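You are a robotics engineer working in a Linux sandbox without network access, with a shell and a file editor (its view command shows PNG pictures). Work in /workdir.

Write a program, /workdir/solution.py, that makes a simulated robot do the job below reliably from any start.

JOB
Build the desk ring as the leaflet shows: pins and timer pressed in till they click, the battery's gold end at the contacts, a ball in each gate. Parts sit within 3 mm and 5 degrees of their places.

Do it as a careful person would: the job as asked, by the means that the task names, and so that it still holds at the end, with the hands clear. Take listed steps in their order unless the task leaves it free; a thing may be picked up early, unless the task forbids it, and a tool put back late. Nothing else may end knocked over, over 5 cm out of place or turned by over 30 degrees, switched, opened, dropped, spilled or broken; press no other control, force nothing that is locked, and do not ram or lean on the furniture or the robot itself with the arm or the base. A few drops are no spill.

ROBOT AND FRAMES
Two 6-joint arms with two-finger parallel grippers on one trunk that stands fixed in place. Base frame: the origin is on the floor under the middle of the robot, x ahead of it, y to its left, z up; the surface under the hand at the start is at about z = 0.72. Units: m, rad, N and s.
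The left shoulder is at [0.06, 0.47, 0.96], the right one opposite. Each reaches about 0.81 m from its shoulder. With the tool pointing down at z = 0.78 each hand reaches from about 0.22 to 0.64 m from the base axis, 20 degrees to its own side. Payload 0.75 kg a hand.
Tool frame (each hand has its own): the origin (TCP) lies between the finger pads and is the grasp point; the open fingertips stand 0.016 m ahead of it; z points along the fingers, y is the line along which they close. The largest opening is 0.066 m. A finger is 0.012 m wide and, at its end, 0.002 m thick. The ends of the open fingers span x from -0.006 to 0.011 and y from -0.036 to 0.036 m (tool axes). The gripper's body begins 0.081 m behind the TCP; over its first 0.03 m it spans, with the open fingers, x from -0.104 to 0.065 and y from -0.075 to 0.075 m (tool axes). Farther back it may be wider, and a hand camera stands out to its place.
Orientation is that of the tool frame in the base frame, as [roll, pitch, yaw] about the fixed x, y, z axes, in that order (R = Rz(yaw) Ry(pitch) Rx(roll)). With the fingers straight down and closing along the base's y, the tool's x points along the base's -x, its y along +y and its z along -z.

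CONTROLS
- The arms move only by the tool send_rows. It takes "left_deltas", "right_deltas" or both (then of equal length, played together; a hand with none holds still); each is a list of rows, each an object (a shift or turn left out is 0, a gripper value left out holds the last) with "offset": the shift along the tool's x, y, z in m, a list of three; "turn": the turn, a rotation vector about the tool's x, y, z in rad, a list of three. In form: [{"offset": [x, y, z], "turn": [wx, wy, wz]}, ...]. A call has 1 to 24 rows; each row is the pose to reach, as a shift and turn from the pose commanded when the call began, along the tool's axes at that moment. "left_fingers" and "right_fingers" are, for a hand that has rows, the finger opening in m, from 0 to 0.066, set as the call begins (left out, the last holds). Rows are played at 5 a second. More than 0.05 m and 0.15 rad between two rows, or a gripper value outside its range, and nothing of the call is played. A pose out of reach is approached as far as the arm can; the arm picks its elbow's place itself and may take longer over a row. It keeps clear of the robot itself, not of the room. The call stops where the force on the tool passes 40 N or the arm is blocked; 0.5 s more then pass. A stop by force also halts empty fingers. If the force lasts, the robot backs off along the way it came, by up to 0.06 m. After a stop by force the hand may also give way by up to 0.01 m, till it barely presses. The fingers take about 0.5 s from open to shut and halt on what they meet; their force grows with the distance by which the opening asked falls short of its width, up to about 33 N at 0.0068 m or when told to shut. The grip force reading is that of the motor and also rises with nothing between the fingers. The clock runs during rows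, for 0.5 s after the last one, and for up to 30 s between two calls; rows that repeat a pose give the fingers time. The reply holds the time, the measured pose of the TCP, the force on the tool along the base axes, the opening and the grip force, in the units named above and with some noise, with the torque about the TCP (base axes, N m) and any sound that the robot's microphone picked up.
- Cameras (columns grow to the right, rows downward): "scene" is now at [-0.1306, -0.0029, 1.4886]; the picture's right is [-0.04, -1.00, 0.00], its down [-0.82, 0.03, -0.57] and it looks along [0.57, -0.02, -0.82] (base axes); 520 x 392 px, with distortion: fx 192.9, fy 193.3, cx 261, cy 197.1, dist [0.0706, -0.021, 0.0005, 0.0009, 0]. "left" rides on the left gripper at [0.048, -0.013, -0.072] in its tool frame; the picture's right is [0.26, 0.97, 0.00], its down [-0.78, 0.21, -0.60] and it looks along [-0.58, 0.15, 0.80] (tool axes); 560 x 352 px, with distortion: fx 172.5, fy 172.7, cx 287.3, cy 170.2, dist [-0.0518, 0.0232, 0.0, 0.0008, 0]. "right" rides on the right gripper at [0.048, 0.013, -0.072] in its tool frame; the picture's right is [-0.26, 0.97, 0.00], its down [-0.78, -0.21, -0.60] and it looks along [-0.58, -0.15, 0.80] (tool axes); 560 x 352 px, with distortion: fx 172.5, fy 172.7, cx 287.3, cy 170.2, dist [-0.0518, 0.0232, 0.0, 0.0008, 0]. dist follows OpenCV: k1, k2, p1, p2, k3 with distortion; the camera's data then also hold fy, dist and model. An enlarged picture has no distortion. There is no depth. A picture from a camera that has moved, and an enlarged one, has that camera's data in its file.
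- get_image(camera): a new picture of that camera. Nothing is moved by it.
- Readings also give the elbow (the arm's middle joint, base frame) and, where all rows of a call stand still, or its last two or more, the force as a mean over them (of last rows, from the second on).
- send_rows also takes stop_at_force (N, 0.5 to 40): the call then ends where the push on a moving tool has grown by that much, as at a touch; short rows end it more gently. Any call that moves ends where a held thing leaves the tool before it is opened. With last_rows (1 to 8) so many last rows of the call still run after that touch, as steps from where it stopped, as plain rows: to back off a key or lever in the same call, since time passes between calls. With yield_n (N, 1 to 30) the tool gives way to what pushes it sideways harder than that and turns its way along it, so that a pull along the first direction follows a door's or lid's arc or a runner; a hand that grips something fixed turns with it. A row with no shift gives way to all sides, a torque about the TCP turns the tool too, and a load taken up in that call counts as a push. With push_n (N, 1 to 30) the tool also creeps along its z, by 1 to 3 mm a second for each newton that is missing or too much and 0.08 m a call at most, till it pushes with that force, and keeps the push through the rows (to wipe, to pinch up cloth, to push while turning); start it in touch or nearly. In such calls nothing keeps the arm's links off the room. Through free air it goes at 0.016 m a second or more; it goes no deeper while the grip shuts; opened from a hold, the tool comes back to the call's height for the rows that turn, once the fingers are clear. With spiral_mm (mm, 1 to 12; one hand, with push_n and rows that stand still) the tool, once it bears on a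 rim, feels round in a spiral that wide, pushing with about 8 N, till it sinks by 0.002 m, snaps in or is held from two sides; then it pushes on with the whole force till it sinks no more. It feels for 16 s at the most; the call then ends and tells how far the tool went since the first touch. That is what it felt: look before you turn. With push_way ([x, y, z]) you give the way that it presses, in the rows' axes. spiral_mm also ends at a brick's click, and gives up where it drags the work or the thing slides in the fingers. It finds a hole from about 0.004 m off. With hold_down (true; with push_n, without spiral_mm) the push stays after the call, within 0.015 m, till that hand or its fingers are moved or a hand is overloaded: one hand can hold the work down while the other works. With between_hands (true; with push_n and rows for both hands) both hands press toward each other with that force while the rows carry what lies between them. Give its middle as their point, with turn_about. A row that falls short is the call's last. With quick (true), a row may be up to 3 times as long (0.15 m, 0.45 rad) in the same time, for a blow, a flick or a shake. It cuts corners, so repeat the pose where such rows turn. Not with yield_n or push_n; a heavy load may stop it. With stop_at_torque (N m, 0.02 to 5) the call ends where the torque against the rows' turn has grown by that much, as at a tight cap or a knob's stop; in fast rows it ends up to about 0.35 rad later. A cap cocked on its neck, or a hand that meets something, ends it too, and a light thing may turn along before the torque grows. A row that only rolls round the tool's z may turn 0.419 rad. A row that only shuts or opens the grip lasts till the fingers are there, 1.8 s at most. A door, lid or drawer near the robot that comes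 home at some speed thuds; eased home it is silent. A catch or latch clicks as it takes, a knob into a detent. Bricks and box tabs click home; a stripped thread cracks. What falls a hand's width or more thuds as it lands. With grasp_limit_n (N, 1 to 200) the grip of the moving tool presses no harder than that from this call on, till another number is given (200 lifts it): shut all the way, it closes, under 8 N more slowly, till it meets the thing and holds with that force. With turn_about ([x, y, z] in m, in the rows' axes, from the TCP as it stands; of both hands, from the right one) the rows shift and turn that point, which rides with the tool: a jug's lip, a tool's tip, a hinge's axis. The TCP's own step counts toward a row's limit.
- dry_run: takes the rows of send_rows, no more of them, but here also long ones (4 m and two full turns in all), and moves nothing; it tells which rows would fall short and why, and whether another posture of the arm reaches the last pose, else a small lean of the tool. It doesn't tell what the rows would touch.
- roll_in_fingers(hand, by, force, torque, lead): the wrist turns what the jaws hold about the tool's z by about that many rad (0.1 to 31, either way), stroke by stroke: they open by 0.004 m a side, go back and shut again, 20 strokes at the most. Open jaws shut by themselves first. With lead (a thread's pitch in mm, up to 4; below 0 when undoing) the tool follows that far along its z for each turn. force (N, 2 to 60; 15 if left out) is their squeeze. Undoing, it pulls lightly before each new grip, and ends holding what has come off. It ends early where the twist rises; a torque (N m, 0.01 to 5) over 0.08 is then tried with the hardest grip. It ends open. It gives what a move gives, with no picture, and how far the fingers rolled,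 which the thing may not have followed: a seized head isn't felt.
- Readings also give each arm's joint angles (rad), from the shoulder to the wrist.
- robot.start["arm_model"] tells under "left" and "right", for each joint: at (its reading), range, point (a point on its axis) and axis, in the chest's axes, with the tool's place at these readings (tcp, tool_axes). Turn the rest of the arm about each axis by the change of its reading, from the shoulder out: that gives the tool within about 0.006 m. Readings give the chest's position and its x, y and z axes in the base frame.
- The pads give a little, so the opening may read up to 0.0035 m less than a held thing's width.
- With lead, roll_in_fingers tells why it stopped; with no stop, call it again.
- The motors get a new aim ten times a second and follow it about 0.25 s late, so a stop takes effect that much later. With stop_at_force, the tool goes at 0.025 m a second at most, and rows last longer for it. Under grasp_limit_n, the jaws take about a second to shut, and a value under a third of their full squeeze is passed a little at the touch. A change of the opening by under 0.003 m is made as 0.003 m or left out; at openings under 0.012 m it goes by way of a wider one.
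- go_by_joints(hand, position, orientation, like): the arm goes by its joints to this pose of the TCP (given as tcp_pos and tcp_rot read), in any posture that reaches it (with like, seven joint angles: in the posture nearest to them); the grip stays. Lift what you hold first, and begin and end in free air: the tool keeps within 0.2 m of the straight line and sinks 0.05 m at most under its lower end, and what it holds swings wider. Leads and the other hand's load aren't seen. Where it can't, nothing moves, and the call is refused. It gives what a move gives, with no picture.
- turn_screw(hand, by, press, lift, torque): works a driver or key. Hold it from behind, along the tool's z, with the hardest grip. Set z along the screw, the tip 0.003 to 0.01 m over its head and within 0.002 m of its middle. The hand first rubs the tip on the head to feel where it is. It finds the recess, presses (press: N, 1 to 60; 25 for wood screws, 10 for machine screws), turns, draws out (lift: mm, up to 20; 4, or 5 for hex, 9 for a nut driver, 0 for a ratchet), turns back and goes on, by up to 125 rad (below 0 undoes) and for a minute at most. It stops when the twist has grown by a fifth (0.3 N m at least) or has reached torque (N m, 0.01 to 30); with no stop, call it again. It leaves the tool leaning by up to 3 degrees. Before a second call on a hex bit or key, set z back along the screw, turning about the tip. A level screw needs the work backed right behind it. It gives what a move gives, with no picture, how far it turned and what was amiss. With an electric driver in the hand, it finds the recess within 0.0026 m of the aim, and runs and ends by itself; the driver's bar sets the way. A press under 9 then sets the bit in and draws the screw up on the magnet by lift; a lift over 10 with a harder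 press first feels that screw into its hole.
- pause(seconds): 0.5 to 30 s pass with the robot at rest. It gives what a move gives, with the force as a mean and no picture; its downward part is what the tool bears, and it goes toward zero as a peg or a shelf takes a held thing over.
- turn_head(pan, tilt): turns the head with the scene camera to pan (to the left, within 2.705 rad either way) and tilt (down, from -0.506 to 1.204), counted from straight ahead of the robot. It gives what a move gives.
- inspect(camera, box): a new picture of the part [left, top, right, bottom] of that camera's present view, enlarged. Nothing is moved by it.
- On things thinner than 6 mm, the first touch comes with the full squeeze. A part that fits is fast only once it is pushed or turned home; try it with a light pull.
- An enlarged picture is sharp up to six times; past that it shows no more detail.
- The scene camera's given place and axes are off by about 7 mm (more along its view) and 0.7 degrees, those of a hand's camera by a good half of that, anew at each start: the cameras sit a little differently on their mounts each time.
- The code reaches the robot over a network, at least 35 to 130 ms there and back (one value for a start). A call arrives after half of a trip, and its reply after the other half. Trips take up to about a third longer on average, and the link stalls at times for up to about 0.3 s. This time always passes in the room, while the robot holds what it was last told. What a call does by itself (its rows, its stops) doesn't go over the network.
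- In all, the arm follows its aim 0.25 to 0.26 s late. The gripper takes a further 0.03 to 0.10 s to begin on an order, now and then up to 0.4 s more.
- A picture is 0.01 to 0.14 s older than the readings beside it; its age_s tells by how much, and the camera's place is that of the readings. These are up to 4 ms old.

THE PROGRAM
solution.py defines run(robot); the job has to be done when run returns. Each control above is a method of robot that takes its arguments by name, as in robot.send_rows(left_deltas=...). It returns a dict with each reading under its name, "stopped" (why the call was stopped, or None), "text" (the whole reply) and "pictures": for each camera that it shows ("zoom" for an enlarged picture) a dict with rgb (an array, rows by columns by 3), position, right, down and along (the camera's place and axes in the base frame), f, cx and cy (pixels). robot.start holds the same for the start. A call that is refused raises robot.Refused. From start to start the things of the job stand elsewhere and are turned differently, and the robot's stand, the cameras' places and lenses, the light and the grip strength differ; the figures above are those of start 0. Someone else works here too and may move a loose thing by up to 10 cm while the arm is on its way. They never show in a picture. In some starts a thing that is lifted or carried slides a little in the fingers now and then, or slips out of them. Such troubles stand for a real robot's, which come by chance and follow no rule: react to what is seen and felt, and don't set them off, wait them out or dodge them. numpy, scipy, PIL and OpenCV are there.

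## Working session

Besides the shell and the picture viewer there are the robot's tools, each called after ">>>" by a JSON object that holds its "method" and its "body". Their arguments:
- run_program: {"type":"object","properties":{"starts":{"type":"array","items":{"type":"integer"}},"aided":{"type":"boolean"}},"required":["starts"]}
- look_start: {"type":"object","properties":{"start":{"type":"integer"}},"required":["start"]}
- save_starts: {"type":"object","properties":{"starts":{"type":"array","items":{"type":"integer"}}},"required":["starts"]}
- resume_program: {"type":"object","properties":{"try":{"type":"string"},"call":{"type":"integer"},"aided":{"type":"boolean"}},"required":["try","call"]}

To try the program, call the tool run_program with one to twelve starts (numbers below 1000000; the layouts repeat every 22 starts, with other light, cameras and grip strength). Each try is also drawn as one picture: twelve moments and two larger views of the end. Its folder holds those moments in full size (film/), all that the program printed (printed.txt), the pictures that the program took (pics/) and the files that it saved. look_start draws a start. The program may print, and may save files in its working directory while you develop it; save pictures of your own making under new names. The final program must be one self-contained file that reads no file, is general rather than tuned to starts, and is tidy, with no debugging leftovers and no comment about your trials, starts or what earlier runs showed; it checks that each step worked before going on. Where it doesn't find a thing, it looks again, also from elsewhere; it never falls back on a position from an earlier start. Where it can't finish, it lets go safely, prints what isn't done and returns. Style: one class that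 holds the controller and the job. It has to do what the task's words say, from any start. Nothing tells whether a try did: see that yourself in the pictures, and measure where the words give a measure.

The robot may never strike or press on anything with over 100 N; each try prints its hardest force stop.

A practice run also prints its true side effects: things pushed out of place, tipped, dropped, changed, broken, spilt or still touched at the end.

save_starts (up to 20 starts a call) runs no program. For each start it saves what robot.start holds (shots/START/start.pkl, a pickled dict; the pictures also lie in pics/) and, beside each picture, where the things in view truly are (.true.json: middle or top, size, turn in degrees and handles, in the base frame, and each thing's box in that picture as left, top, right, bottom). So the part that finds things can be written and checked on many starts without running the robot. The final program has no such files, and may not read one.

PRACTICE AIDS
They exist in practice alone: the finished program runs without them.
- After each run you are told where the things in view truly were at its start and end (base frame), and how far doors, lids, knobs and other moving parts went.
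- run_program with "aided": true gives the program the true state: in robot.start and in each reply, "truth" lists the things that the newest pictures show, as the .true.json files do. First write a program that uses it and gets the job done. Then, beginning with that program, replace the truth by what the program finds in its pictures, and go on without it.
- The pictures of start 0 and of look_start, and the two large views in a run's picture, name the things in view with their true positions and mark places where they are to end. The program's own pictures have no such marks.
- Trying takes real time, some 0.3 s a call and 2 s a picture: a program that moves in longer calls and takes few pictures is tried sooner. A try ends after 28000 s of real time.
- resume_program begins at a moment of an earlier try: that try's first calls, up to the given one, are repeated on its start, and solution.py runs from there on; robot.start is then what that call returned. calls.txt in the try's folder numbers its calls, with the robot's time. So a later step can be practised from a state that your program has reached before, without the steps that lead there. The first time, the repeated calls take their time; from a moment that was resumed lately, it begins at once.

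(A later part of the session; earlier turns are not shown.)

```bash
cd /workdir && cat src/0_head.py src/a_geom.py src/b_shape.py src/c_parts.py
```

```text
"""Build the desk ring: blocks, curves, pins, timer, battery and balls, in the leaflet's order.

The head's camera finds the board, the tray and the parts. Each hand then measures its own errors on the board,
and looks from close by before it takes a part, while it holds it, and after it has put it down.
"""
import itertools
from contextlib import suppress
from types import SimpleNamespace as Record

import cv2
import numpy as np
from scipy.optimize import least_squares
from scipy.spatial import ConvexHull
from scipy.spatial.transform import Rotation

MM = 1e-3
DEG = np.pi / 180
UP = np.array([0.0, 0.0, 1.0])


# ---------------------------------------------------------------- frames

def turn(vector):
    return cv2.Rodrigues(np.asarray(vector, float))[0]


def turn_of(rotation):
    return Rotation.from_matrix(rotation[:3, :3]).as_rotvec()


def frame(rotation, place=(0, 0, 0)):
    pose = np.zeros(np.broadcast_shapes(np.shape(rotation)[:-2], np.shape(place)[:-1]) + (4, 4))
    pose[..., :3, :3], pose[..., :3, 3], pose[..., 3, 3] = rotation, place, 1
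    return pose


def shift(*place):
    return frame(np.eye(3), place[0] if len(place) == 1 else place)


def about(axis, angle):
    """The pose (or poses) turned about the x, y or z axis."""
    pose = frame(np.eye(3), np.zeros(np.shape(angle) + (3,)))
    i, j = {'x': (1, 2), 'y': (2, 0), 'z': (0, 1)}[axis]
    pose[..., i, i] = pose[..., j, j] = np.cos(angle)
    pose[..., j, i], pose[..., i, j] = np.sin(angle), -np.sin(angle)
    return pose


def inverse(pose):
    back = np.swapaxes(pose[..., :3, :3], -1, -2)
    return frame(back, -(back @ pose[..., :3, 3:])[..., 0])


def apply(pose, points):
    return np.asarray(points) @ pose[:3, :3].T + pose[:3, 3]


def unit(v):
    return v / np.maximum(np.linalg.norm(v, axis=-1, keepdims=True), 1e-12)


def difference(pose, origin):
    """Shift and turn from origin to pose, along the axes that both are given in."""
    return np.r_[pose[:3, 3] - origin[:3, 3], turn_of(pose[:3, :3] @ origin[:3, :3].T)]


def displaced(pose, step):
    return frame(turn(step[3:]) @ pose[:3, :3], pose[:3, 3] + step[:3])


def heading(pose):
    return np.arctan2(pose[1, 0], pose[0, 0])


def levelled(pose, height):
    return shift(*pose[:2, 3], height) @ about('z', heading(pose))


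def wrap(angle):
    return (angle + np.pi) % (2 * np.pi) - np.pi


def turn_between(a, b):
    axis = np.cross(a, b)
    return turn(unit(axis) * np.arctan2(np.linalg.norm(axis), a @ b))


# ---------------------------------------------------------------- shapes (drawn in mm)

def triangulate(points):
    """Triangles that fill a flat polygon, by clipping its ears."""
    normal = np.cross(points, np.roll(points, -1, 0)).sum(0)
    left, triangles = list(range(len(points))), []
    while len(left) > 3:
        for k in range(len(left)):
            ear = [left[k - 1], left[k], left[(k + 1) % len(left)]]
            a, b, c = points[ear]
            rest = points[[i for i in left if i not in ear]]
            sides = [np.cross(q - p, rest - p) @ normal for p, q in ((a, b), (b, c), (c, a))]
            if np.cross(b - a, c - b) @ normal > 0 and not (np.min(sides, 0) > 1e-9).any():
                break
        triangles.append(ear)
        left.pop(k)
    return triangles + [left]


def loft(rings, colour, caps=True):
    """The solid that runs through a series of equally long point rings."""
    rings = np.asarray(rings, float)
    count, size = rings.shape[:2]
    faces = [[r * size + i, r * size + (i + 1) % size, (r + 1) * size + (i + 1) % size, (r + 1) * size + i]
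             for r in range(count - 1) for i in range(size)]
    if caps:
        faces += [list(range(size))[::-1], list(range((count - 1) * size, count * size))]
    points = rings.reshape(-1, 3)
    volume = sum(np.cross(points[f], np.roll(points[f], -1, 0)).sum(0) @ points[f[0]] for f in faces)
    return points, [f[::-1] for f in faces] if caps and volume < 0 else faces, colour


def rectangle(x0, x1, y0, y1, z):
    return [(x0, y0, z), (x1, y0, z), (x1, y1, z), (x0, y1, z)]


def box(x0, x1, y0, y1, z0, z1, colour, bevel=0):
    rings = [rectangle(x0, x1, y0, y1, z0), rectangle(x0, x1, y0, y1, z1 - bevel)]
    if bevel:
        rings.append(rectangle(x0 + bevel, x1 - bevel, y0 + bevel, y1 - bevel, z1))
    return loft(rings, colour)


def circle(radius, z, x=0, y=0, count=24):
    a = np.arange(count) * 2 * np.pi / count
    radius = radius * (1 + 3.3 / count ** 2)
    return np.c_[x + radius * np.cos(a), y + radius * np.sin(a), np.full(count, z)]


def lathe(profile, colour, count=24):
    return loft([circle(r, z, count=count) for r, z in profile], colour)


def decal(ring, colour):
    return np.asarray(ring, float), [list(range(len(ring)))], colour


def moved(solid, pose):
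    return apply(pose, solid[0]), solid[1], solid[2]


def make_shape(solids, spacing=1.5):
    """A rigid thing as coloured triangles and as points along its edges, in metres."""
    corners, triangles, colours, edges, start = [], [], [], [], 0
    for points, faces, colour in solids:
        beside = {}
        for face in faces:
            ring = points[face]
            normal = unit(np.cross(ring - ring[0], np.roll(ring, -1, 0) - ring[0]).sum(0))
            fan = [[0, 1, 2], [0, 2, 3]] if len(face) == 4 else triangulate(ring)
            triangles += [[start + face[i] for i in t] for t in fan]
            colours += [colour] * len(fan)
            for a, b in zip(face, face[1:] + face[:1]):
                beside.setdefault((min(a, b), max(a, b)), []).append(normal)
        for (a, b), normals in beside.items():
            sharp = len(normals) == 1 or normals[0] @ normals[1] < np.cos(24 * DEG)
            count = max(1, round(np.linalg.norm(points[a] - points[b]) / spacing))
            edges += [(start + a, start + b, (i + 0.5) / count, sharp, *normals[0], *normals[-1])
                      for i in range(count)]
        corners.append(points)
        start += len(points)
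    corners, edges = np.vstack(corners) * MM, np.array(edges)
    a, b = corners[edges[:, :2].astype(int).T]
    middle = (corners.min(0) + corners.max(0)) / 2
    return Record(corners=corners, triangles=corners[triangles], colours=np.array(colours), edges=edges,
                  points=a + (b - a) * edges[:, 2:3], tangents=unit(b - a), sharp=edges[:, 3] > 0,
                  normals=(edges[:, 4:7], edges[:, 7:10]), middle=middle,
                  radius=np.linalg.norm(corners - middle, axis=1).max())


def cast(triangles, rays):
    """Where rays from the origin first meet the triangles: share of the ray, and which triangle."""
    a, b, c = triangles.transpose(1, 0, 2)
    volume = np.einsum('ij,ij->i', a, np.cross(b, c))
    front = np.flatnonzero(volume < -1e-15)
    if not len(front) or not len(rays):
        return np.full(len(rays), np.inf), np.zeros(len(rays), int)
    a, b, c, rays = a[front], b[front], c[front], rays.astype(np.float32)
    u, v, w = (rays @ np.cross(p, q).T.astype(np.float32) for p, q in ((a, b), (b, c), (c, a)))
    inside = np.maximum(np.maximum(u, v), w) <= 0
    share = np.where(inside, volume[front].astype(np.float32) / np.minimum(u + v + w, -1e-20), np.inf)
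    first = share.argmin(1)
    return share[np.arange(len(rays)), first], front[first]



def skin_of(shape, spacing):
    """Points all over a shape's surface, about this far apart."""
    points = []
    for a, b, c in shape.triangles:
        a, b, c = min(((a, b, c), (b, c, a), (c, a, b)), key=lambda t: np.linalg.norm(t[1] - t[2]))
        u, v = (np.linspace(0, 1, int(np.linalg.norm(side) / spacing) + 2) for side in (b - a, c - b))
        points.append((a + u[:, None, None] * (b - a + v[:, None] * (c - b))).reshape(-1, 3))
    points = np.vstack(points)
    return points[np.unique(np.round(points / (0.7 * spacing)) @ (1e8, 1e4, 1), return_index=True)[1]]


# ---------------------------------------------------------------- the kit

TABLE, BOARD_TOP, TRAY_TOP = 0.72, 0.734, 0.74
HALF_TURN = about('z', np.pi)


def finger_pair(opening, margin=0.0, root=-90):
    """Both fingers in the grip frame; with a margin they are drawn that much too large."""
    m = margin
    side = [(5 + m, 16 + m), (15.3 + m, -35.9), (22.3 + m, -44), (23 + m, -62), (17, -66), (17, -90), (-22, -90),
            (-29.1 - m, -51.6), (-5 - m, 16 + m)]
    if root > -90:
        side = [side[0], (5 + 0.1985 * (16 - root), root), (-5 - 0.357 * (16 - root), root), side[-1]]
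    faces = [[(x, opening / 2 + start + slope * (16 - z), z) for x, z in side]
             for start, slope in ((-0.1 - m, 0.101), (1.8 + m, 0.45))]
    return [loft(np.array(faces) * (1, sign, 1), 'black') for sign in (1, -1)]


def track_section():
    channel = [(9 * np.cos(a), 28.85 - 9 * np.sin(a)) for a in np.linspace(0, np.pi, 9)]
    return [(-18, 0), (18, 0), (18, 23.7), (11.9, 28.85), *channel, (-11.9, 28.85), (-18, 23.7)]


def tenons(colour):
    tenon = loft([[(26.8, -5 + b, z), (37 - b, -8.35 + 1.3 * b, z), (37 - b, 8.35 - 1.3 * b, z), (26.8, 5 - b, z)]
                  for z, b in ((0, 0), (8, 0), (10.8, 1.8))], colour)
    return [tenon, moved(tenon, HALF_TURN)]


def gate_solids():
    pad = box(-6.8, 6.8, 18, 20.9, 11.3, 22.2, 'black')
    body = loft([[(x, y, z) for y, z in track_section()] for x in (-26.8, 26.8)], 'orange')
    return [body, pad, moved(pad, HALF_TURN)] + tenons('orange')


def coil_solids():
    level = shift(0, 0, 28.7) @ about('y', np.pi / 2)
    end = [moved(lathe([(17.8, 17.8), (17.8, 26.6)], 'black'), level), moved(decal(circle(8.7, 26.62), 'black'), level)]
    winding = moved(lathe([(16, -17.8), (16, 17.8)], 'copper'), level)
    return [box(-26.8, 26.8, -18, 18, 0, 13.4, 'black'), winding] + end + [moved(s, HALF_TURN) for s in end] + tenons('black')


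def curve_solids(colour):
    body = loft([[((70 + y) * np.sin(a), (70 + y) * np.cos(a) - 70, z) for y, z in track_section()]
                 for a in np.linspace(-44.75, 44.75, 15) * DEG], colour)
    eye = [(10.7 * np.cos(a), 34 + 10.7 * np.sin(a)) for a in np.linspace(-0.57, np.pi + 0.57, 15)]
    lug = loft([[(x, y, z) for x, y in [(9, 17), *eye, (-9, 17)]] for z in (0, 7.4)], colour)
    return [body, lug, decal(circle(4.2, 7.42, 0, 34), colour)]


def timer_solids():
    blades = [box(-9, end, y - 0.4, y + 0.4, 0, 7.5, 'steel') for end, y in ((9.3, 8.85), (1.1, -9.2))]
    return [box(-22.8, 22.8, -17.8, 17.8, 7.5, 22.6, 'purple'), decal(rectangle(-18.2, 18.2, -4.1, 8.8, 22.65), 'black'),
            decal(rectangle(-19.5, 19.5, 11.9, 15.9, 22.65), 'white')] + blades


def battery_solids():
    return [box(-23.8, 12.5, -12.7, 12.7, 0, 17.6, 'blue'), box(12.5, 23.8, -12.7, 12.7, 0, 17.6, 'gold')]


def pin_solids():
    return [lathe([(2.2, 0), (3.85, 2.3), (3.85, 17.3), (7.95, 17.3), (7.95, 31.7), (7, 32.8)], 'black')]


def ball_solids():
    return [lathe([(8.03 * np.sin(a), -8.03 * np.cos(a)) for a in np.linspace(0.1, np.pi - 0.1, 12)], 'steel')]


TRAY_PINS = [(x, 24.8) for x in (-89.6, -41.6, 6.4, 54.4)]
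TRAY_BALLS = [(x, -27.6) for x in (-64.5, -17)]


def tray_solids():
    holes = [decal(circle(4.3, 20.02, x, y), 'black') for x, y in TRAY_PINS + TRAY_BALLS]
    return [box(-115, 115, -50, 50, 0, 20, 'yellow'), decal(rectangle(65, 85, -35, -15, 20.02), 'black')] + holes


def board_solids():
    solids = [box(-122, 122, -122, 122, -14, 0, 'wood')]
    for k, colour in enumerate(('black', 'orange') * 2):
        solids += [moved(solid, about('z', k * np.pi / 2))
                   for solid in (box(-11, 11, 91, 103, 0, 6, colour), decal(circle(4, 0.02, 100.5, 100.5), 'black'))]
    solids += [box(-18, 18, 14, 49.5, 0, 9.8, 'slate'), decal(rectangle(-15.1, 15.1, 45.8, 49.4, 9.85), 'white'),
               decal(rectangle(-10, 10, 39.1, 41.6, 9.85), 'black'), decal(rectangle(-9.8, 2.1, 21.1, 23.7, 9.85), 'black')]
    walls = ((0, 0), (0, 7.7), (1.15, 7.7), (4, 6.4), (4, 0))
    solids += [loft([rectangle(-28.7 + i, 28.7 - i, -51.6 + i, -16.2 - i, z) for i, z in walls], 'black', caps=False)]
    return solids + [box(28.7, 37.8, y, y + 7.8, 0, 6.6, 'gold') for y in (-44.7, -30.9)]


def leaflet_solids():
    panels = [decal(rectangle(-93, -6, *span, 0.02), 'white') for span in ((-204, -102), (-102, 51), (51, 204))]
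    return [moved(solid, about('y', 120 * DEG) @ about('x', np.pi)) for solid in [box(-297, 0, -210, 210, -4, 0, 'white')] + panels]


def resting_poses(shape, centre):
    """The ways in which a shape can lie on a level top, the one with the broadest footing first."""
    hull, footing = ConvexHull(shape.corners), {}
    for triangle, plane in zip(shape.corners[hull.simplices], hull.equations):
        sides = np.cross(np.roll(triangle, -1, 0) - triangle, centre - triangle) @ plane[:3]
        area, stable = footing.get(key := tuple(np.round(plane[:3], 2) + 0.0), (0, False))
        footing[key] = area + abs(sides.sum()), stable or sides.min() * sides.max() >= -1e-14
    rests = []
    for normal, (area, stable) in sorted(footing.items(), key=lambda item: -item[1][0]):
        if stable and area > 2e-4 and all(rest[2, :3] @ normal > -0.9 for rest in rests):
            rests.append(frame(turn_between(unit(np.array(normal) + (0, 1e-9, 0)), -UP)))
    return rests


def grips_of(skin, pinches, reach, signs):
    """All grips round the pinches (point, closing axis, width, cost) in which only the pads meet the part."""
    poses, widths, costs = [], [], []
    for point, axis, width, cost in pinches:
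        for y, angle in itertools.product(np.outer(signs, axis), np.arange(48) * np.pi / 24):
            z = turn(y * angle) @ unit(np.cross(y, np.cross(y, UP + 1e-9)))
            pose = frame(np.c_[np.cross(y, z), y, z], (np.array(point) - (16 - reach) * z) * MM)
            px, py, pz = apply(inverse(pose), skin).T / MM
            back, aside = 16 - pz, np.abs(py) - width / 2
            if not ((back > -1) & (px < 6.5 + 0.2 * back) & (px > -6.5 - 0.36 * back) & (aside > 0.9 + 0.1 * back)
                    & (aside < 8 + 0.45 * back) | (back > 70) & (np.abs(py) < 75) & (np.abs(px) < 40)).any():
                poses.append(pose), widths.append(width * MM), costs.append(cost)
    return Record(poses=np.array(poses), widths=np.array(widths), costs=np.array(costs))


def make_kind(name, colour, solids, seats=(), pinches=(), turns=(np.eye(4),), centre=None, rests=None, reach=3.5,
              entry=(), release=0.0, nests=(), waits=()):
    """A kind of part.

    seats: its places on the board; nests: its places in the tray; waits: where on the board it can wait beside a seat;
    turns: the turns that leave it looking the same; entry: the points (mm from the seat) by which it goes in;
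    release: how far above the seat it is let go."""
    shape = make_shape(solids, {'pin': 0.9, 'ball': 0.7}.get(name, 1.5 if pinches else 2.5))
    centre = shape.middle if centre is None else np.array(centre) * MM
    rests = [np.eye(4)] + [r for r in resting_poses(shape, centre) if r[2, 2] < 0.99] if rests is None else rests
    skin, footing = skin_of(shape, 1.5 * MM), skin_of(shape, 3 * MM)
    rests = [shift(np.r_[-apply(r, shape.middle)[:2], -apply(r, footing)[:, 2].min()]) @ r for r in rests]
    return Record(name=name, colour=colour, solids=solids, shape=shape, skin=skin, footing=footing, centre=centre,
                  rests=rests, seats=seats, nests=nests, waits=waits, turns=np.array(turns), entry=np.array(entry) * MM,
                  release=release, grips=grips_of(skin, pinches, reach, (1, -1) if len(turns) == 1 else (1,)) if pinches else None)


def make_kit():
    """The kinds of things: board, tray, leaflet, and the parts in the order of the leaflet's steps."""
    x, y = (1, 0, 0), (0, 1, 0)
    both_ways = np.eye(4), HALF_TURN
    sides = [about('z', k * np.pi / 2) @ shift(0, 0.097, 0) for k in range(4)]
    corners = [about('z', (k - 0.5) * np.pi / 2) @ shift(0, 0.027 * np.sqrt(2) + 0.07, 0) for k in range(4)]
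    round_coil = [((along, 0, 28.7), (0, np.cos(a), np.sin(a)), width, 0.4 + abs(along) / 25 + 2 * abs(a))
                  for along, width in ((0, 32), (-22, 35.6), (22, 35.6)) for a in np.arange(-2, 3) * 17 * DEG]
    coil_ends = [((0, 13 * np.sin(a), 28.7 + 13 * np.cos(a)), x, 53.3, 1.0) for a in np.arange(8) * 45 * DEG]
    along_curve = [((70 * np.sin(a), 70 * np.cos(a) - 70, 17.5), (np.sin(a), np.cos(a), 0), 36.3, 4 * a * a)
                   for a in np.arange(-4, 5) * 9 * DEG]
    ball_turns = [about('z', a * DEG) @ about('y', b * DEG) @ about('x', c * DEG)
                  for a in np.arange(48) * 7.5 for b in (-45, *range(-30, 31, 10)) for c in (-12, 0, 12)]
    parts = [
        make_kind('coil block', 'copper', coil_solids(), sides[::2], turns=both_ways, centre=(0, 0, 22), entry=[(0, 0, 9)],
                  pinches=round_coil + coil_ends + [((0, 0, 10), y, 36, 0)]),
        make_kind('gate block', 'orange', gate_solids(), sides[1::2], turns=both_ways, centre=(0, 0, 12), entry=[(0, 0, 9)],
                  pinches=[((0, 0, 17.5), y, 41.8, 0), ((0, 0, 17), x, 53.6, 0.6),
                           ((-19, 0, 18), y, 36, 1.2), ((19, 0, 18), y, 36, 1.2)]),
        *[make_kind(f'{colour} curve', colour, curve_solids(colour), corners[k::2], along_curve, centre=(0, -5, 12),
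                    entry=[(0, 7, 47), (0, 7, 17), (0, 3.5, 15.5), (0, 0.7, 14.5)], waits=corners @ shift(0, 0.022, 0))
          for k, colour in enumerate(('grey', 'green'))],
        make_kind('pin', 'black', pin_solids(), [c @ shift(0, 0.034, -0.0099) for c in corners],
                  [((0, 0, 24.5), y, 15.6, 0), ((0, 0, 28.5), y, 15.6, 0.3), ((0, 0, 16.35), UP, 32.7, 2)],
                  about('z', np.arange(24) * np.pi / 12), (0, 0, 22), [about('y', np.pi / 2), about('y', np.pi)], reach=4,
                  entry=[(0, 0, 20)], release=8 * MM, nests=[shift(np.array([*hole, 2.7]) * MM) for hole in TRAY_PINS]),
        make_kind('timer', 'purple', timer_solids(), [shift(0, 0.0316, 0.0023)], centre=(0, 0, 15), entry=[(0, 0, 11)],
                  pinches=[((0, 0, 16), y, 36, 0), ((0, 0, 16), x, 46, 0.1)],
                  nests=shift(0.075, -0.025, 0.012) @ about('z', np.arange(4) * np.pi / 2)),
        make_kind('battery', 'blue', battery_solids(), [shift(0, -0.0339, 0)], entry=[(0, 0, 11)],
                  pinches=[((0, 0, z), axis, width, 0.1 * (z - 9)) for axis, width in ((y, 26), (x, 48)) for z in (9, 14.5)],
                  release=1.5 * MM),
        make_kind('ball', 'steel', ball_solids(), [s @ shift(0, 0, 0.0279) for s in sides[1::2]], [((0, 0, 0), y, 16, 0)],
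                  ball_turns, rests=[np.eye(4)], reach=3, entry=[(0, 0, 14)], release=2 * MM)]
    straight = parts[-1].grips.poses[:, 2, 2] < -0.999
    parts[-1].grips = Record(**{key: values[straight][:1] for key, values in vars(parts[-1].grips).items()})
    handles = [((0, 31.8, 7.5), x, 36, 0.2), ((0, 31.8, 7.5), y, 35.5, 0.2), ((0, -33.9, 6.5), y, 35.4, 0)]
    board = make_kind('board', 'wood', board_solids(), pinches=handles, centre=(0, 0, 0), rests=[np.eye(4)], reach=2.5)
    tray = make_kind('tray', 'yellow', tray_solids(), rests=[np.eye(4)])
    return board, tray, make_kind('leaflet', 'white', leaflet_solids(), rests=[np.eye(4)]), parts
```

```bash
cd /workdir && cat src/d_view.py src/e_find.py
```

```text
# ---------------------------------------------------------------- pictures

def told_pose(picture):
    axes = np.array([picture['right'], picture['down'], picture['along']]).T
    return frame(Rotation.from_matrix(axes).as_matrix(), picture['position'])


def make_view(picture, pose, hiding=()):
    """A picture with its camera's pose, and the things (shape, pose) that may hide others in it."""
    rgb = picture['rgb']
    return Record(rgb=rgb, tone=cv2.GaussianBlur(rgb.astype(np.float32), (0, 0), 0.6), pose=pose,
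                  size=np.array(rgb.shape[1::-1]), hiding=list(hiding), maps=None, colours=None,
                  focal=np.array([picture['f'], picture.get('fy', picture['f'])]),
                  centre=np.array([picture['cx'], picture['cy']]) - 0.5,
                  lens=np.array(picture.get('dist', np.zeros(5)), float))


def pixels_of(view, points):
    local = apply(inverse(view.pose), points)
    flat = local[..., :2] / np.maximum(local[..., 2:], 1e-3)
    if view.lens.any():
        k1, k2, p1, p2, _ = view.lens
        x, y = flat[..., 0], flat[..., 1]
        r2 = np.minimum(x * x + y * y, 4.0)
        scale = 1 + k1 * r2 + k2 * r2 ** 2
        flat = np.stack([x * scale + 2 * p1 * x * y + p2 * (r2 + 2 * x * x),
                         y * scale + p1 * (r2 + 2 * y * y) + 2 * p2 * x * y], -1)
    return flat * view.focal + view.centre


def rays_of(view, pixels):
    flat = (np.asarray(pixels, float).reshape(-1, 1, 2) - view.centre) / view.focal
    flat = cv2.undistortPoints(flat, np.eye(3), view.lens)[:, 0]
    return np.c_[flat, np.ones(len(flat))] @ view.pose[:3, :3].T


def on_plane(view, pixels, height):
    rays = rays_of(view, pixels)
    return view.pose[:3, 3] + rays * (height - view.pose[2, 3]) / np.minimum(rays[:, 2:], -1e-3)


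def in_picture(view, points, margin=3):
    pixels = pixels_of(view, points)
    ahead = (points - view.pose[:3, 3]) @ view.pose[:3, 2] > 0.01
    return ahead & ((pixels > margin) & (pixels < view.size - 1 - margin)).all(-1)


def unhidden(view, points):
    """Which of these points none of the other things hides."""
    free = np.ones(len(points), bool)
    rays = points - view.pose[:3, 3]
    for shape, pose in view.hiding:
        middle = apply(pose, shape.middle) - view.pose[:3, 3]
        near = np.flatnonzero(free & (np.linalg.norm(np.cross(unit(rays), middle), axis=1) < shape.radius))
        if len(near):
            free[near] = cast(apply(pose, shape.triangles) - view.pose[:3, 3], rays[near])[0] > 0.997
    return free


def thinned(items, most):
    return items[np.linspace(0, len(items) - 1, min(len(items), most)).astype(int)]


def outline(view, shape, pose, most=450):
    """The edge points of a shape that can be seen: their numbers, and which lie on its contour."""
    eye = apply(inverse(pose), view.pose[:3, 3])
    rays = shape.points - eye
    facing = [np.einsum('ij,ij->i', unit(rays), n) for n in shape.normals]
    contour = (facing[0] < 0) != (facing[1] < 0)
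    chosen = np.flatnonzero(contour | shape.sharp & (np.maximum(*facing) < -0.04))
    chosen = thinned(chosen[in_picture(view, apply(pose, shape.points[chosen]))], 2 * most)
    share = cast(shape.triangles - eye, rays[chosen])[0]
    chosen = chosen[(1 - share) * np.linalg.norm(rays[chosen], axis=1) < 0.5 * MM]
    chosen = thinned(chosen[unhidden(view, apply(pose, shape.points[chosen]))], most)
    return chosen, contour[chosen]


def project_edges(view, shape, pose, chosen):
    """Where these edge points lie in the picture, and the way across each edge."""
    at = pixels_of(view, apply(pose, shape.points[chosen]))
    along = unit(pixels_of(view, apply(pose, shape.points[chosen] + 1e-4 * shape.tangents[chosen])) - at)
    return at, np.c_[-along[:, 1], along[:, 0]]


def match_edges(view, at, across, width):
    """The offset to the likeliest colour step beside each point, and how much it counts."""
    reach = int(2.5 * width + 2)
    offsets = np.arange(-reach - 2, reach + 2.1, 0.5)
    profile = 0
    for side in (-1.5, 0, 1.5):
        base = at + side * np.c_[across[:, 1], -across[:, 0]]
        grid = (base[:, None] + across[:, None] * offsets[:, None]).astype(np.float32)
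        profile = profile + cv2.remap(view.tone, grid, None, cv2.INTER_LINEAR, borderMode=cv2.BORDER_REPLICATE) / 3
    step = np.linalg.norm(profile[:, 4:] - profile[:, :-4], axis=2)
    before, here, after = step[:, :-2], step[:, 1:-1], step[:, 2:]
    peak = (here > before) & (here >= after)
    offsets = offsets[3:-3] + peak * 0.25 * (before - after) / np.minimum(before - 2 * here + after, -1e-6)
    strength = np.maximum(peak * here * 10 / np.sqrt(profile[:, 3:-3].mean(2) + 12) - 5, 0)
    strength = strength / (strength + 25)
    best = np.arange(len(at)), (strength * np.exp(-0.5 * (offsets / (1.3 * width)) ** 2)).argmax(1)
    return offsets[best], strength[best]


def fit(views, shape, pose, spread, widths=(6, 4, 2.5, 1.5, 1, 1), prior=None, axes=np.eye(3)):
    """Move a shape till its edges lie on those in the pictures.

    spread tells how far it may be off the prior pose, along and about the given axes. The result has the
    pose, the share of the visible edges that were met, and what the pictures tell of the pose."""
    centred = shift(shape.middle)
    prior = (pose if prior is None else prior) @ centred
    scale = np.kron(np.eye(2), axes) / np.asarray(spread, float)
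    belief = scale @ scale.T
    result, seen = Record(pose=pose, quality=0.0, count=0, knowledge=belief), None
    for number, width in enumerate(widths):
        if number % 2 == 0:
            seen = [outline(view, shape, result.pose)[0] for view in views]
        found = []
        for view, chosen in zip(views, seen):
            if len(chosen) >= 6:
                at, across = project_edges(view, shape, result.pose, chosen)
                offset, weight = match_edges(view, at, across, width)
                found.append((view, shape.points[chosen], at + across * offset[:, None], across, weight))
        for _ in range(2 if found else 0):
            pose = result.pose @ centred
            knowledge, pull, met = belief.copy(), belief @ difference(prior, pose), []
            for view, local, goal, across, weight in found:
                points = apply(result.pose, local)
                at = pixels_of(view, points + 1e-5 * np.eye(4, 3)[:, None])
                miss = np.einsum('ij,ij->i', goal - at[3], across)
                slope = np.einsum('kij,ij->ik', at[:3] - at[3], across) / 1e-5
                slope = np.c_[slope, np.cross(points - pose[:3, 3], slope)]
                trust = weight / (1 + (miss / (0.7 * width)) ** 2) ** 2 / (0.7 + 0.8 * width) ** 2
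                knowledge += slope.T @ (slope * trust[:, None])
                pull += slope.T @ (trust * miss)
                met += list(np.minimum(weight * 2, 1) * np.exp(-0.5 * (miss / 0.9) ** 2))
            result = Record(pose=displaced(pose, np.linalg.solve(knowledge, pull)) @ inverse(centred),
                            quality=np.mean(met), count=len(met), knowledge=knowledge)
    return result


def edges_met(found):
    return found.quality * found.count


def edge_maps(view):
    """For eight directions, how plain an edge across that direction is near each pixel."""
    if view.maps is None:
        dx, dy = (cv2.Sobel(view.tone, cv2.CV_32F, *order) / 4 for order in ((1, 0), (0, 1)))
        xx, xy, yy = ((a * b).sum(2) for a, b in ((dx, dx), (dx, dy), (dy, dy)))
        view.maps = np.zeros((8, *xx.shape), np.float32)
        for plain, angle in zip(view.maps, np.arange(8, dtype=np.float32) * np.pi / 8):
            step = np.sqrt(np.abs(xx * np.cos(angle) ** 2 + xy * np.sin(2 * angle) + yy * np.sin(angle) ** 2))
            plain += cv2.GaussianBlur(cv2.dilate(step / (step + 30), np.ones((3, 3))), (0, 0), 1.2)
        view.maps[:, [0, -1]] = view.maps[:, :, [0, -1]] = 0.2
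    return view.maps


def surface(view, shape, pose):
    """Points spread over what a view shows of a shape, and the colour at each."""
    triangles = apply(pose, shape.triangles) - view.pose[:3, 3]
    at = pixels_of(view, apply(pose, shape.corners))
    rays = rays_of(view, at.min(0) + np.ptp(at, axis=0) * (np.indices((12, 12)).T + 0.5) / 12)
    share, hit = cast(triangles, rays)
    met = np.isfinite(share)
    points = view.pose[:3, 3] + rays[met] * share[met, None]
    seen = unhidden(view, points)
    return points[seen], shape.colours[hit[met][seen]]


def sample(view, maps, layers, points):
    at = np.clip(pixels_of(view, points) + 0.5, 0, view.size - 1).astype(int)
    return maps[layers, at[..., 1], at[..., 0]].mean(-1, dtype=np.float32) if len(layers) else 0.0


def colour_match(view, shape, pose, steps=np.zeros((1, 3))):
    points, colours = surface(view, shape, pose)
    return sample(view, view.colours, [list(COLOURS).index(c) for c in colours], points + steps[:, None])


def search(view, shape, poses, steps):
    """These poses, each moved by the step that best meets the picture's edges and colours; the best first."""
    scores = np.zeros((len(poses), len(steps)))
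    for score, pose in zip(scores, poses):
        chosen = outline(view, shape, pose, 160)[0]
        across = project_edges(view, shape, pose, chosen)[1]
        ways = np.round(np.arctan2(across[:, 1], across[:, 0]) / np.pi * 8).astype(int) % 8
        score += sample(view, edge_maps(view), ways, apply(pose, shape.points[chosen]) + steps[:, None])
        if view.colours is not None:
            score += 0.5 * colour_match(view, shape, pose, steps)
    return (shift(steps[scores.argmax(1)]) @ poses)[np.argsort(-scores.max(1))]


def lattice(*ranges, step):
    """All shifts on a grid within these distances along x, y and z."""
    return np.array(list(itertools.product(*(np.arange(-round(r / step), round(r / step) + 1) * step for r in ranges))))


def turned(pose, point, vector):
    """The pose turned about one of its own points."""
    centre = apply(pose, point)
    return shift(centre) @ frame(turn(vector)) @ shift(-centre) @ pose


def refind(views, shape, guess, reach, twist, lean=0.025, axes=np.eye(3)):
    """Fit a shape that may have slid and turned in the plane of the first two axes; the first view is searched."""
    spread = reach, reach, 1.5 * MM, lean, lean, twist
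    fits = [fit(views, shape, guess, spread, axes=axes)]
    if fits[0].quality < 0.85:
        step = max(2.5 * np.linalg.norm(apply(guess, shape.middle) - views[0].pose[:3, 3]) / views[0].focal[0], reach / 20)
        spins = lattice(0, 0, twist, step=max(step / shape.radius, twist / 8))
        starts = search(views[0], shape, [turned(guess, shape.middle, axes @ spin) for spin in spins],
                        lattice(reach, reach, 0, step=step) @ axes.T)
        fits += [fit(views, shape, start, spread, prior=guess, axes=axes) for start in starts[:2]]
        if shape.radius < 0.02:
            fits += [fit(views, shape, start, spread, (3, 2.5, 1.5, 1, 1), guess, axes) for start in starts]
    return max(fits, key=edges_met)


def label_up(view, pose):
    """The battery's pose, turned over if the face that is seen tells so: only its top has white print."""
    over = shift(0, 0, 17.6 * MM) @ about('x', np.pi)
    for face in (pose, pose @ over):
        points = apply(face, lattice(0.013, 0.009, 0, step=0.5 * MM) + (-0.006, 0, 0.0176))
        points = points[in_picture(view, points) & unhidden(view, points)]
        if len(points) > 1200 and unit(view.pose[:3, 3] - points[0]) @ face[:3, 2] > 0.5:
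            red = view.tone[(*pixels_of(view, points).astype(int).T[::-1], 0)]
            return face if np.percentile(red, 94) > 1.35 * np.median(red) else face @ over
    return pose


def behind(views, things):
    """The same views, with these things hiding what lies behind them."""
    return [Record(**{**vars(view), 'hiding': view.hiding + [(thing.kind.shape, thing.pose) for thing in things]})
            for view in views]


# ---------------------------------------------------------------- finding things

COLOURS = {'table': (1, 1, 1), 'white': (1.1, 1.08, 1.08), 'steel': (0.95, 0.92, 0.9), 'slate': (0.54, 0.55, 0.58),
           'grey': (0.68, 0.72, 0.8), 'black': (0.25, 0.25, 0.25), 'wood': (1.18, 1, 0.84), 'green': (0.34, 0.66, 0.52),
           'orange': (0.84, 0.45, 0.24), 'copper': (0.83, 0.45, 0.24), 'yellow': (0.98, 0.81, 0.33),
           'gold': (0.86, 0.7, 0.31), 'blue': (0.31, 0.47, 0.82), 'purple': (0.54, 0.34, 0.6)}
PLAINEST_FIRST = 'green', 'copper', 'orange', 'blue', 'purple', 'grey', 'black', 'steel'
SURVEY_SCALE = 0.9 * MM


def disc(radius):
    return cv2.getStructuringElement(cv2.MORPH_ELLIPSE, (2 * radius + 1,) * 2)


def blurred(image, size):
    """A quick blur over about this many metres of an overhead view."""
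    shrink = max(1, int(size / SURVEY_SCALE / 3))
    small = cv2.resize(image.astype(np.float32), None, fx=1 / shrink, fy=1 / shrink, interpolation=cv2.INTER_AREA)
    return cv2.resize(cv2.GaussianBlur(small, (0, 0), size / SURVEY_SCALE / shrink), image.shape[1::-1])


def colour_maps(tone, shown):
    """How well each pixel goes with each colour, judged against the bare table near it."""
    def split(rgb):
        level = rgb.mean(-1, keepdims=True)
        return (rgb - level) / (level + 0.12), np.log(level[..., 0] + 0.05)

    level = tone.mean(2) + 1
    tint = tone / level[..., None]
    plain = shown & (np.ptp(tint, axis=2) < 0.3) & (level > 0.6 * np.percentile(level[shown], 70))
    plain &= np.linalg.norm(tint - np.median(tint[plain], 0), axis=2) < 0.1
    white = (blurred(tone * plain[..., None], 0.04) + 0.02 * np.median(tone[plain], 0)) / (blurred(plain, 0.04) + 0.02)[..., None]
    hue, light = split(tone / white)
    maps = np.zeros((len(COLOURS), *shown.shape), np.float16)
    for likely, own_hue, own_light in zip(maps, *split(np.array(list(COLOURS.values()), np.float32))):
        spread = float(0.06 + 0.22 * np.linalg.norm(own_hue) + 0.04 * (own_light < -1))
        likely += np.exp(-0.5 * (((hue - own_hue) ** 2).sum(2) / spread ** 2 + (light - own_light) ** 2 / 0.2))
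    maps *= shown / (maps.max(0) + 0.1)
    around = cv2.medianBlur(level.clip(1, 255).astype(np.uint8), 13)
    glint = (level / around / 0.12 - 9.4).clip(0, 1) * (light > 0.15) * shown
    maps[list(COLOURS).index('steel')] = cv2.GaussianBlur(cv2.dilate(glint, disc(7)), (0, 0), 2)
    return maps


def overhead(views, low, high):
    """Enlarged pictures from one place joined into one that looks straight down on this part of the table."""
    eye = views[0].pose[:3, 3]
    size = ((high - low)[::-1] / SURVEY_SCALE).astype(int)
    whole = Record(pose=frame(np.array([[0, -1, 0], [-1, 0, 0], [0, 0, -1.0]]), eye), size=size, lens=np.zeros(5),
                   focal=np.full(2, (eye[2] - TABLE) / SURVEY_SCALE), centre=(high - eye[:2])[::-1] / SURVEY_SCALE,
                   hiding=[], maps=None)
    total, weights = np.zeros((*size[::-1], 3), np.float32), np.zeros(size[::-1], np.float32)
    for view in views:
        corners = np.float32(view.size * [(0.4, 0.4), (0.6, 0.4), (0.6, 0.6), (0.4, 0.6)])
        warp = cv2.getPerspectiveTransform(corners, np.float32(pixels_of(whole, on_plane(view, corners, TABLE))))
        at = np.indices(view.size).T
        inside = np.minimum(at, view.size - 1 - at).min(-1).clip(0, 8) * (rays_of(view, at)[:, 2] < -0.2).reshape(at.shape[:2])
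        tile, weight = (cv2.warpPerspective(image, warp, tuple(size), flags=way)
                        for image, way in ((view.rgb, cv2.INTER_CUBIC), (np.float32(inside), cv2.INTER_LINEAR)))
        both = (weight > 1) & (weights > 1)
        gain = np.median(total[both].sum(1) / weights[both] / (tile[both].sum(1) + 0.1)) if both.sum() > 200 else 1
        total += (weight * float(gain))[..., None] * tile
        weights += weight
    whole.shown = weights > 0
    whole.tone = cv2.GaussianBlur(total / np.maximum(weights, 1e-6)[..., None], (0, 0), 0.6)
    whole.colours = colour_maps(whole.tone, whole.shown)
    return whole


def near_edge(view, board):
    """How far ahead the table begins, in front of the board."""
    (left, top), (right, _) = pixels_of(view, board[:3, 3] + [(0, 0.35, 0), (0, -0.35, 0)]).astype(int)
    bare = view.colours[0, top:, left:right] > 0.3
    beyond = np.argmax(np.r_[bare.mean(1), 0] < 0.07)
    rows = beyond - np.argmax(bare[:beyond][::-1], 0)
    return on_plane(view, ((left + right) / 2, top + np.median(rows)), TABLE)[0, 0]


def on_table(view, edge):
    rows = np.arange(view.size[1])
    return view.shown & (on_plane(view, np.c_[0 * rows + view.size[0] / 2, rows], TABLE)[:, :1] > edge)


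def cover(view, triangles, margin=2):
    """The pixels on which these triangles lie."""
    mask = np.zeros(view.size[::-1], np.uint8)
    for corners in np.round(pixels_of(view, triangles).clip(-9000, 9000)).astype(np.int32):
        cv2.fillConvexPoly(mask, corners, 1)
    return cv2.dilate(mask, disc(margin)) > 0


def likely_pixels(view, kind, free, count):
    """The pixels round which the picture has the most of a kind's colour and of edges."""
    size = 0.45 * kind.shape.radius
    colour = view.colours[list(COLOURS).index(kind.colour)]
    interest = blurred(colour * free, size) * blurred(edge_maps(view).mean(0) * free, size)
    for _ in range(count):
        pixel = cv2.minMaxLoc(interest)[3]
        yield pixel
        cv2.circle(interest, pixel, int(1.1 * kind.shape.radius / SURVEY_SCALE), 0, -1)


def settled(view, kind, pose, heights):
    """A part moved along the line of sight till it rests on what is there."""
    sight = apply(pose, kind.centre) - view.pose[:3, 3]
    poses = shift(np.arange(-0.04, 0.04, 0.5 * MM)[:, None] * sight / -sight[2]) @ pose
    return poses[np.argmax(headroom(heights, poses, kind.footing) < 0.25 * MM)]


def guess_at(view, kind, pixel, rests, floor, reach, rise=0.0005, lean=0.003):
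    """The likeliest of the ways in which a thing can lie at a pixel, fitted to the picture."""
    radius, poses = kind.shape.radius, []
    for rest in rests:
        middle = apply(rest, kind.centre)
        place = shift(on_plane(view, pixel, floor + middle[2])[0])
        upright_round = len(kind.turns) > 2 and abs(rest[2, 2]) > 0.99
        count = 1 if upright_round else int(np.clip(radius / MM, 24, 120))
        poses += list(place @ about('z', np.arange(count) * 2 * np.pi / count) @ shift(-middle) @ rest)
    starts = search(view, kind.shape, poses, lattice(reach, reach, 0, step=1.5 * MM + radius / 60))[:5]
    fits = [fit([view], kind.shape, start, [0.01, 0.01, rise, lean, lean, 0.2], (5, 4, 3, 2, 1.5, 1, 1)) for start in starts]
    for found in fits:
        found.merit = merit(view, kind, found)
    return max(fits, key=lambda found: found.merit)


def merit(view, kind, found):
    return found.quality * min(found.count / 20, 1) + 0.5 * np.mean(colour_match(view, kind.shape, found.pose))


def still_there(view, kind, pose, least):
    found = fit([view], kind.shape, pose, (0.003, 0.003, 0.001, 0.01, 0.01, 0.03), (3, 2, 1.5, 1))
    moved_by = np.linalg.norm(apply(found.pose, kind.shape.middle) - apply(pose, kind.shape.middle))
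    return moved_by < 0.008 and merit(view, kind, found) > least


def find_fixture(view, kind, free, **freedom):
    guesses = (guess_at(view, kind, pixel, kind.rests, TABLE, reach, **freedom)
               for pixel in likely_pixels(view, kind, free, 4) for reach in (0.04, 0.09))
    return next((found.pose for found in guesses if found.merit > 0.85), None)


def find_leaflet(view, kind, board):
    behind = shift(board[0, 3] + 0.22, board[1, 3], TABLE) @ about('z', np.arange(-10, 11) * DEG)
    start = search(view, kind.shape, behind, lattice(0.11, 0.15, 0, step=3 * MM))[0]
    return fit([view], kind.shape, start, [0.01, 0.01, 0.001, 0.003, 0.003, 0.1]).pose


def find_parts(view, kind, count, things, free, heights, places):
    """The poses of up to so many more parts of a kind, among things that are known; places are made for such parts."""
    view, = behind([view], things)
    leaning = [frame(turn(way * 0.35)) @ kind.rests[0] for way in np.r_[np.eye(2, 3), -np.eye(2, 3)]]
    pixels, firm = list(likely_pixels(view, kind, free, count + 3)), cv2.erode(heights, disc(4))
    pool = [fit([view], kind.shape, place, (0.003, 0.003, 0.001, 0.01, 0.01, 0.05), (4, 3, 2, 1.5, 1, 1)) for place in places]
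    for found in pool:
        found.merit = merit(view, kind, found) + 0.04
    for rests, lean, doubt in ((kind.rests[:1], 0.003, 0), (leaning, 0.2, 0.04), (kind.rests[1:], 0.003, 0.06)):
        for pixel, floor in itertools.product(pixels if rests else (), (TABLE, BOARD_TOP, TRAY_TOP)):
            if abs(firm[cells(on_plane(view, pixel, floor + 0.008)[0])] - floor) < 6 * MM or lean > 0.1 and floor == TABLE:
                found = guess_at(view, kind, pixel, rests, floor, 0.6 * kind.shape.radius + 3 * MM, lean=lean)
                if lean > 0.1:
                    found.pose = settled(view, kind, found.pose, firm)
                found.merit -= doubt
                if headroom(firm, found.pose[None], kind.footing)[0] > -4 * MM:
                    pool.append(found)
        chosen = []
        for found in sorted(pool, key=lambda found: -found.merit):
            sight = unit(apply(found.pose, kind.centre) - view.pose[:3, 3])
            apart = [np.linalg.norm(np.cross(sight, apply(c.pose, kind.centre) - view.pose[:3, 3])) for c in chosen]
            if len(chosen) < count and min(apart, default=1) > 0.6 * kind.shape.radius:
                chosen.append(found)
        if len(chosen) == count and chosen[-1].merit > 1.0:
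            break
    return [found.pose for found in chosen if found.merit > 0.85]
```

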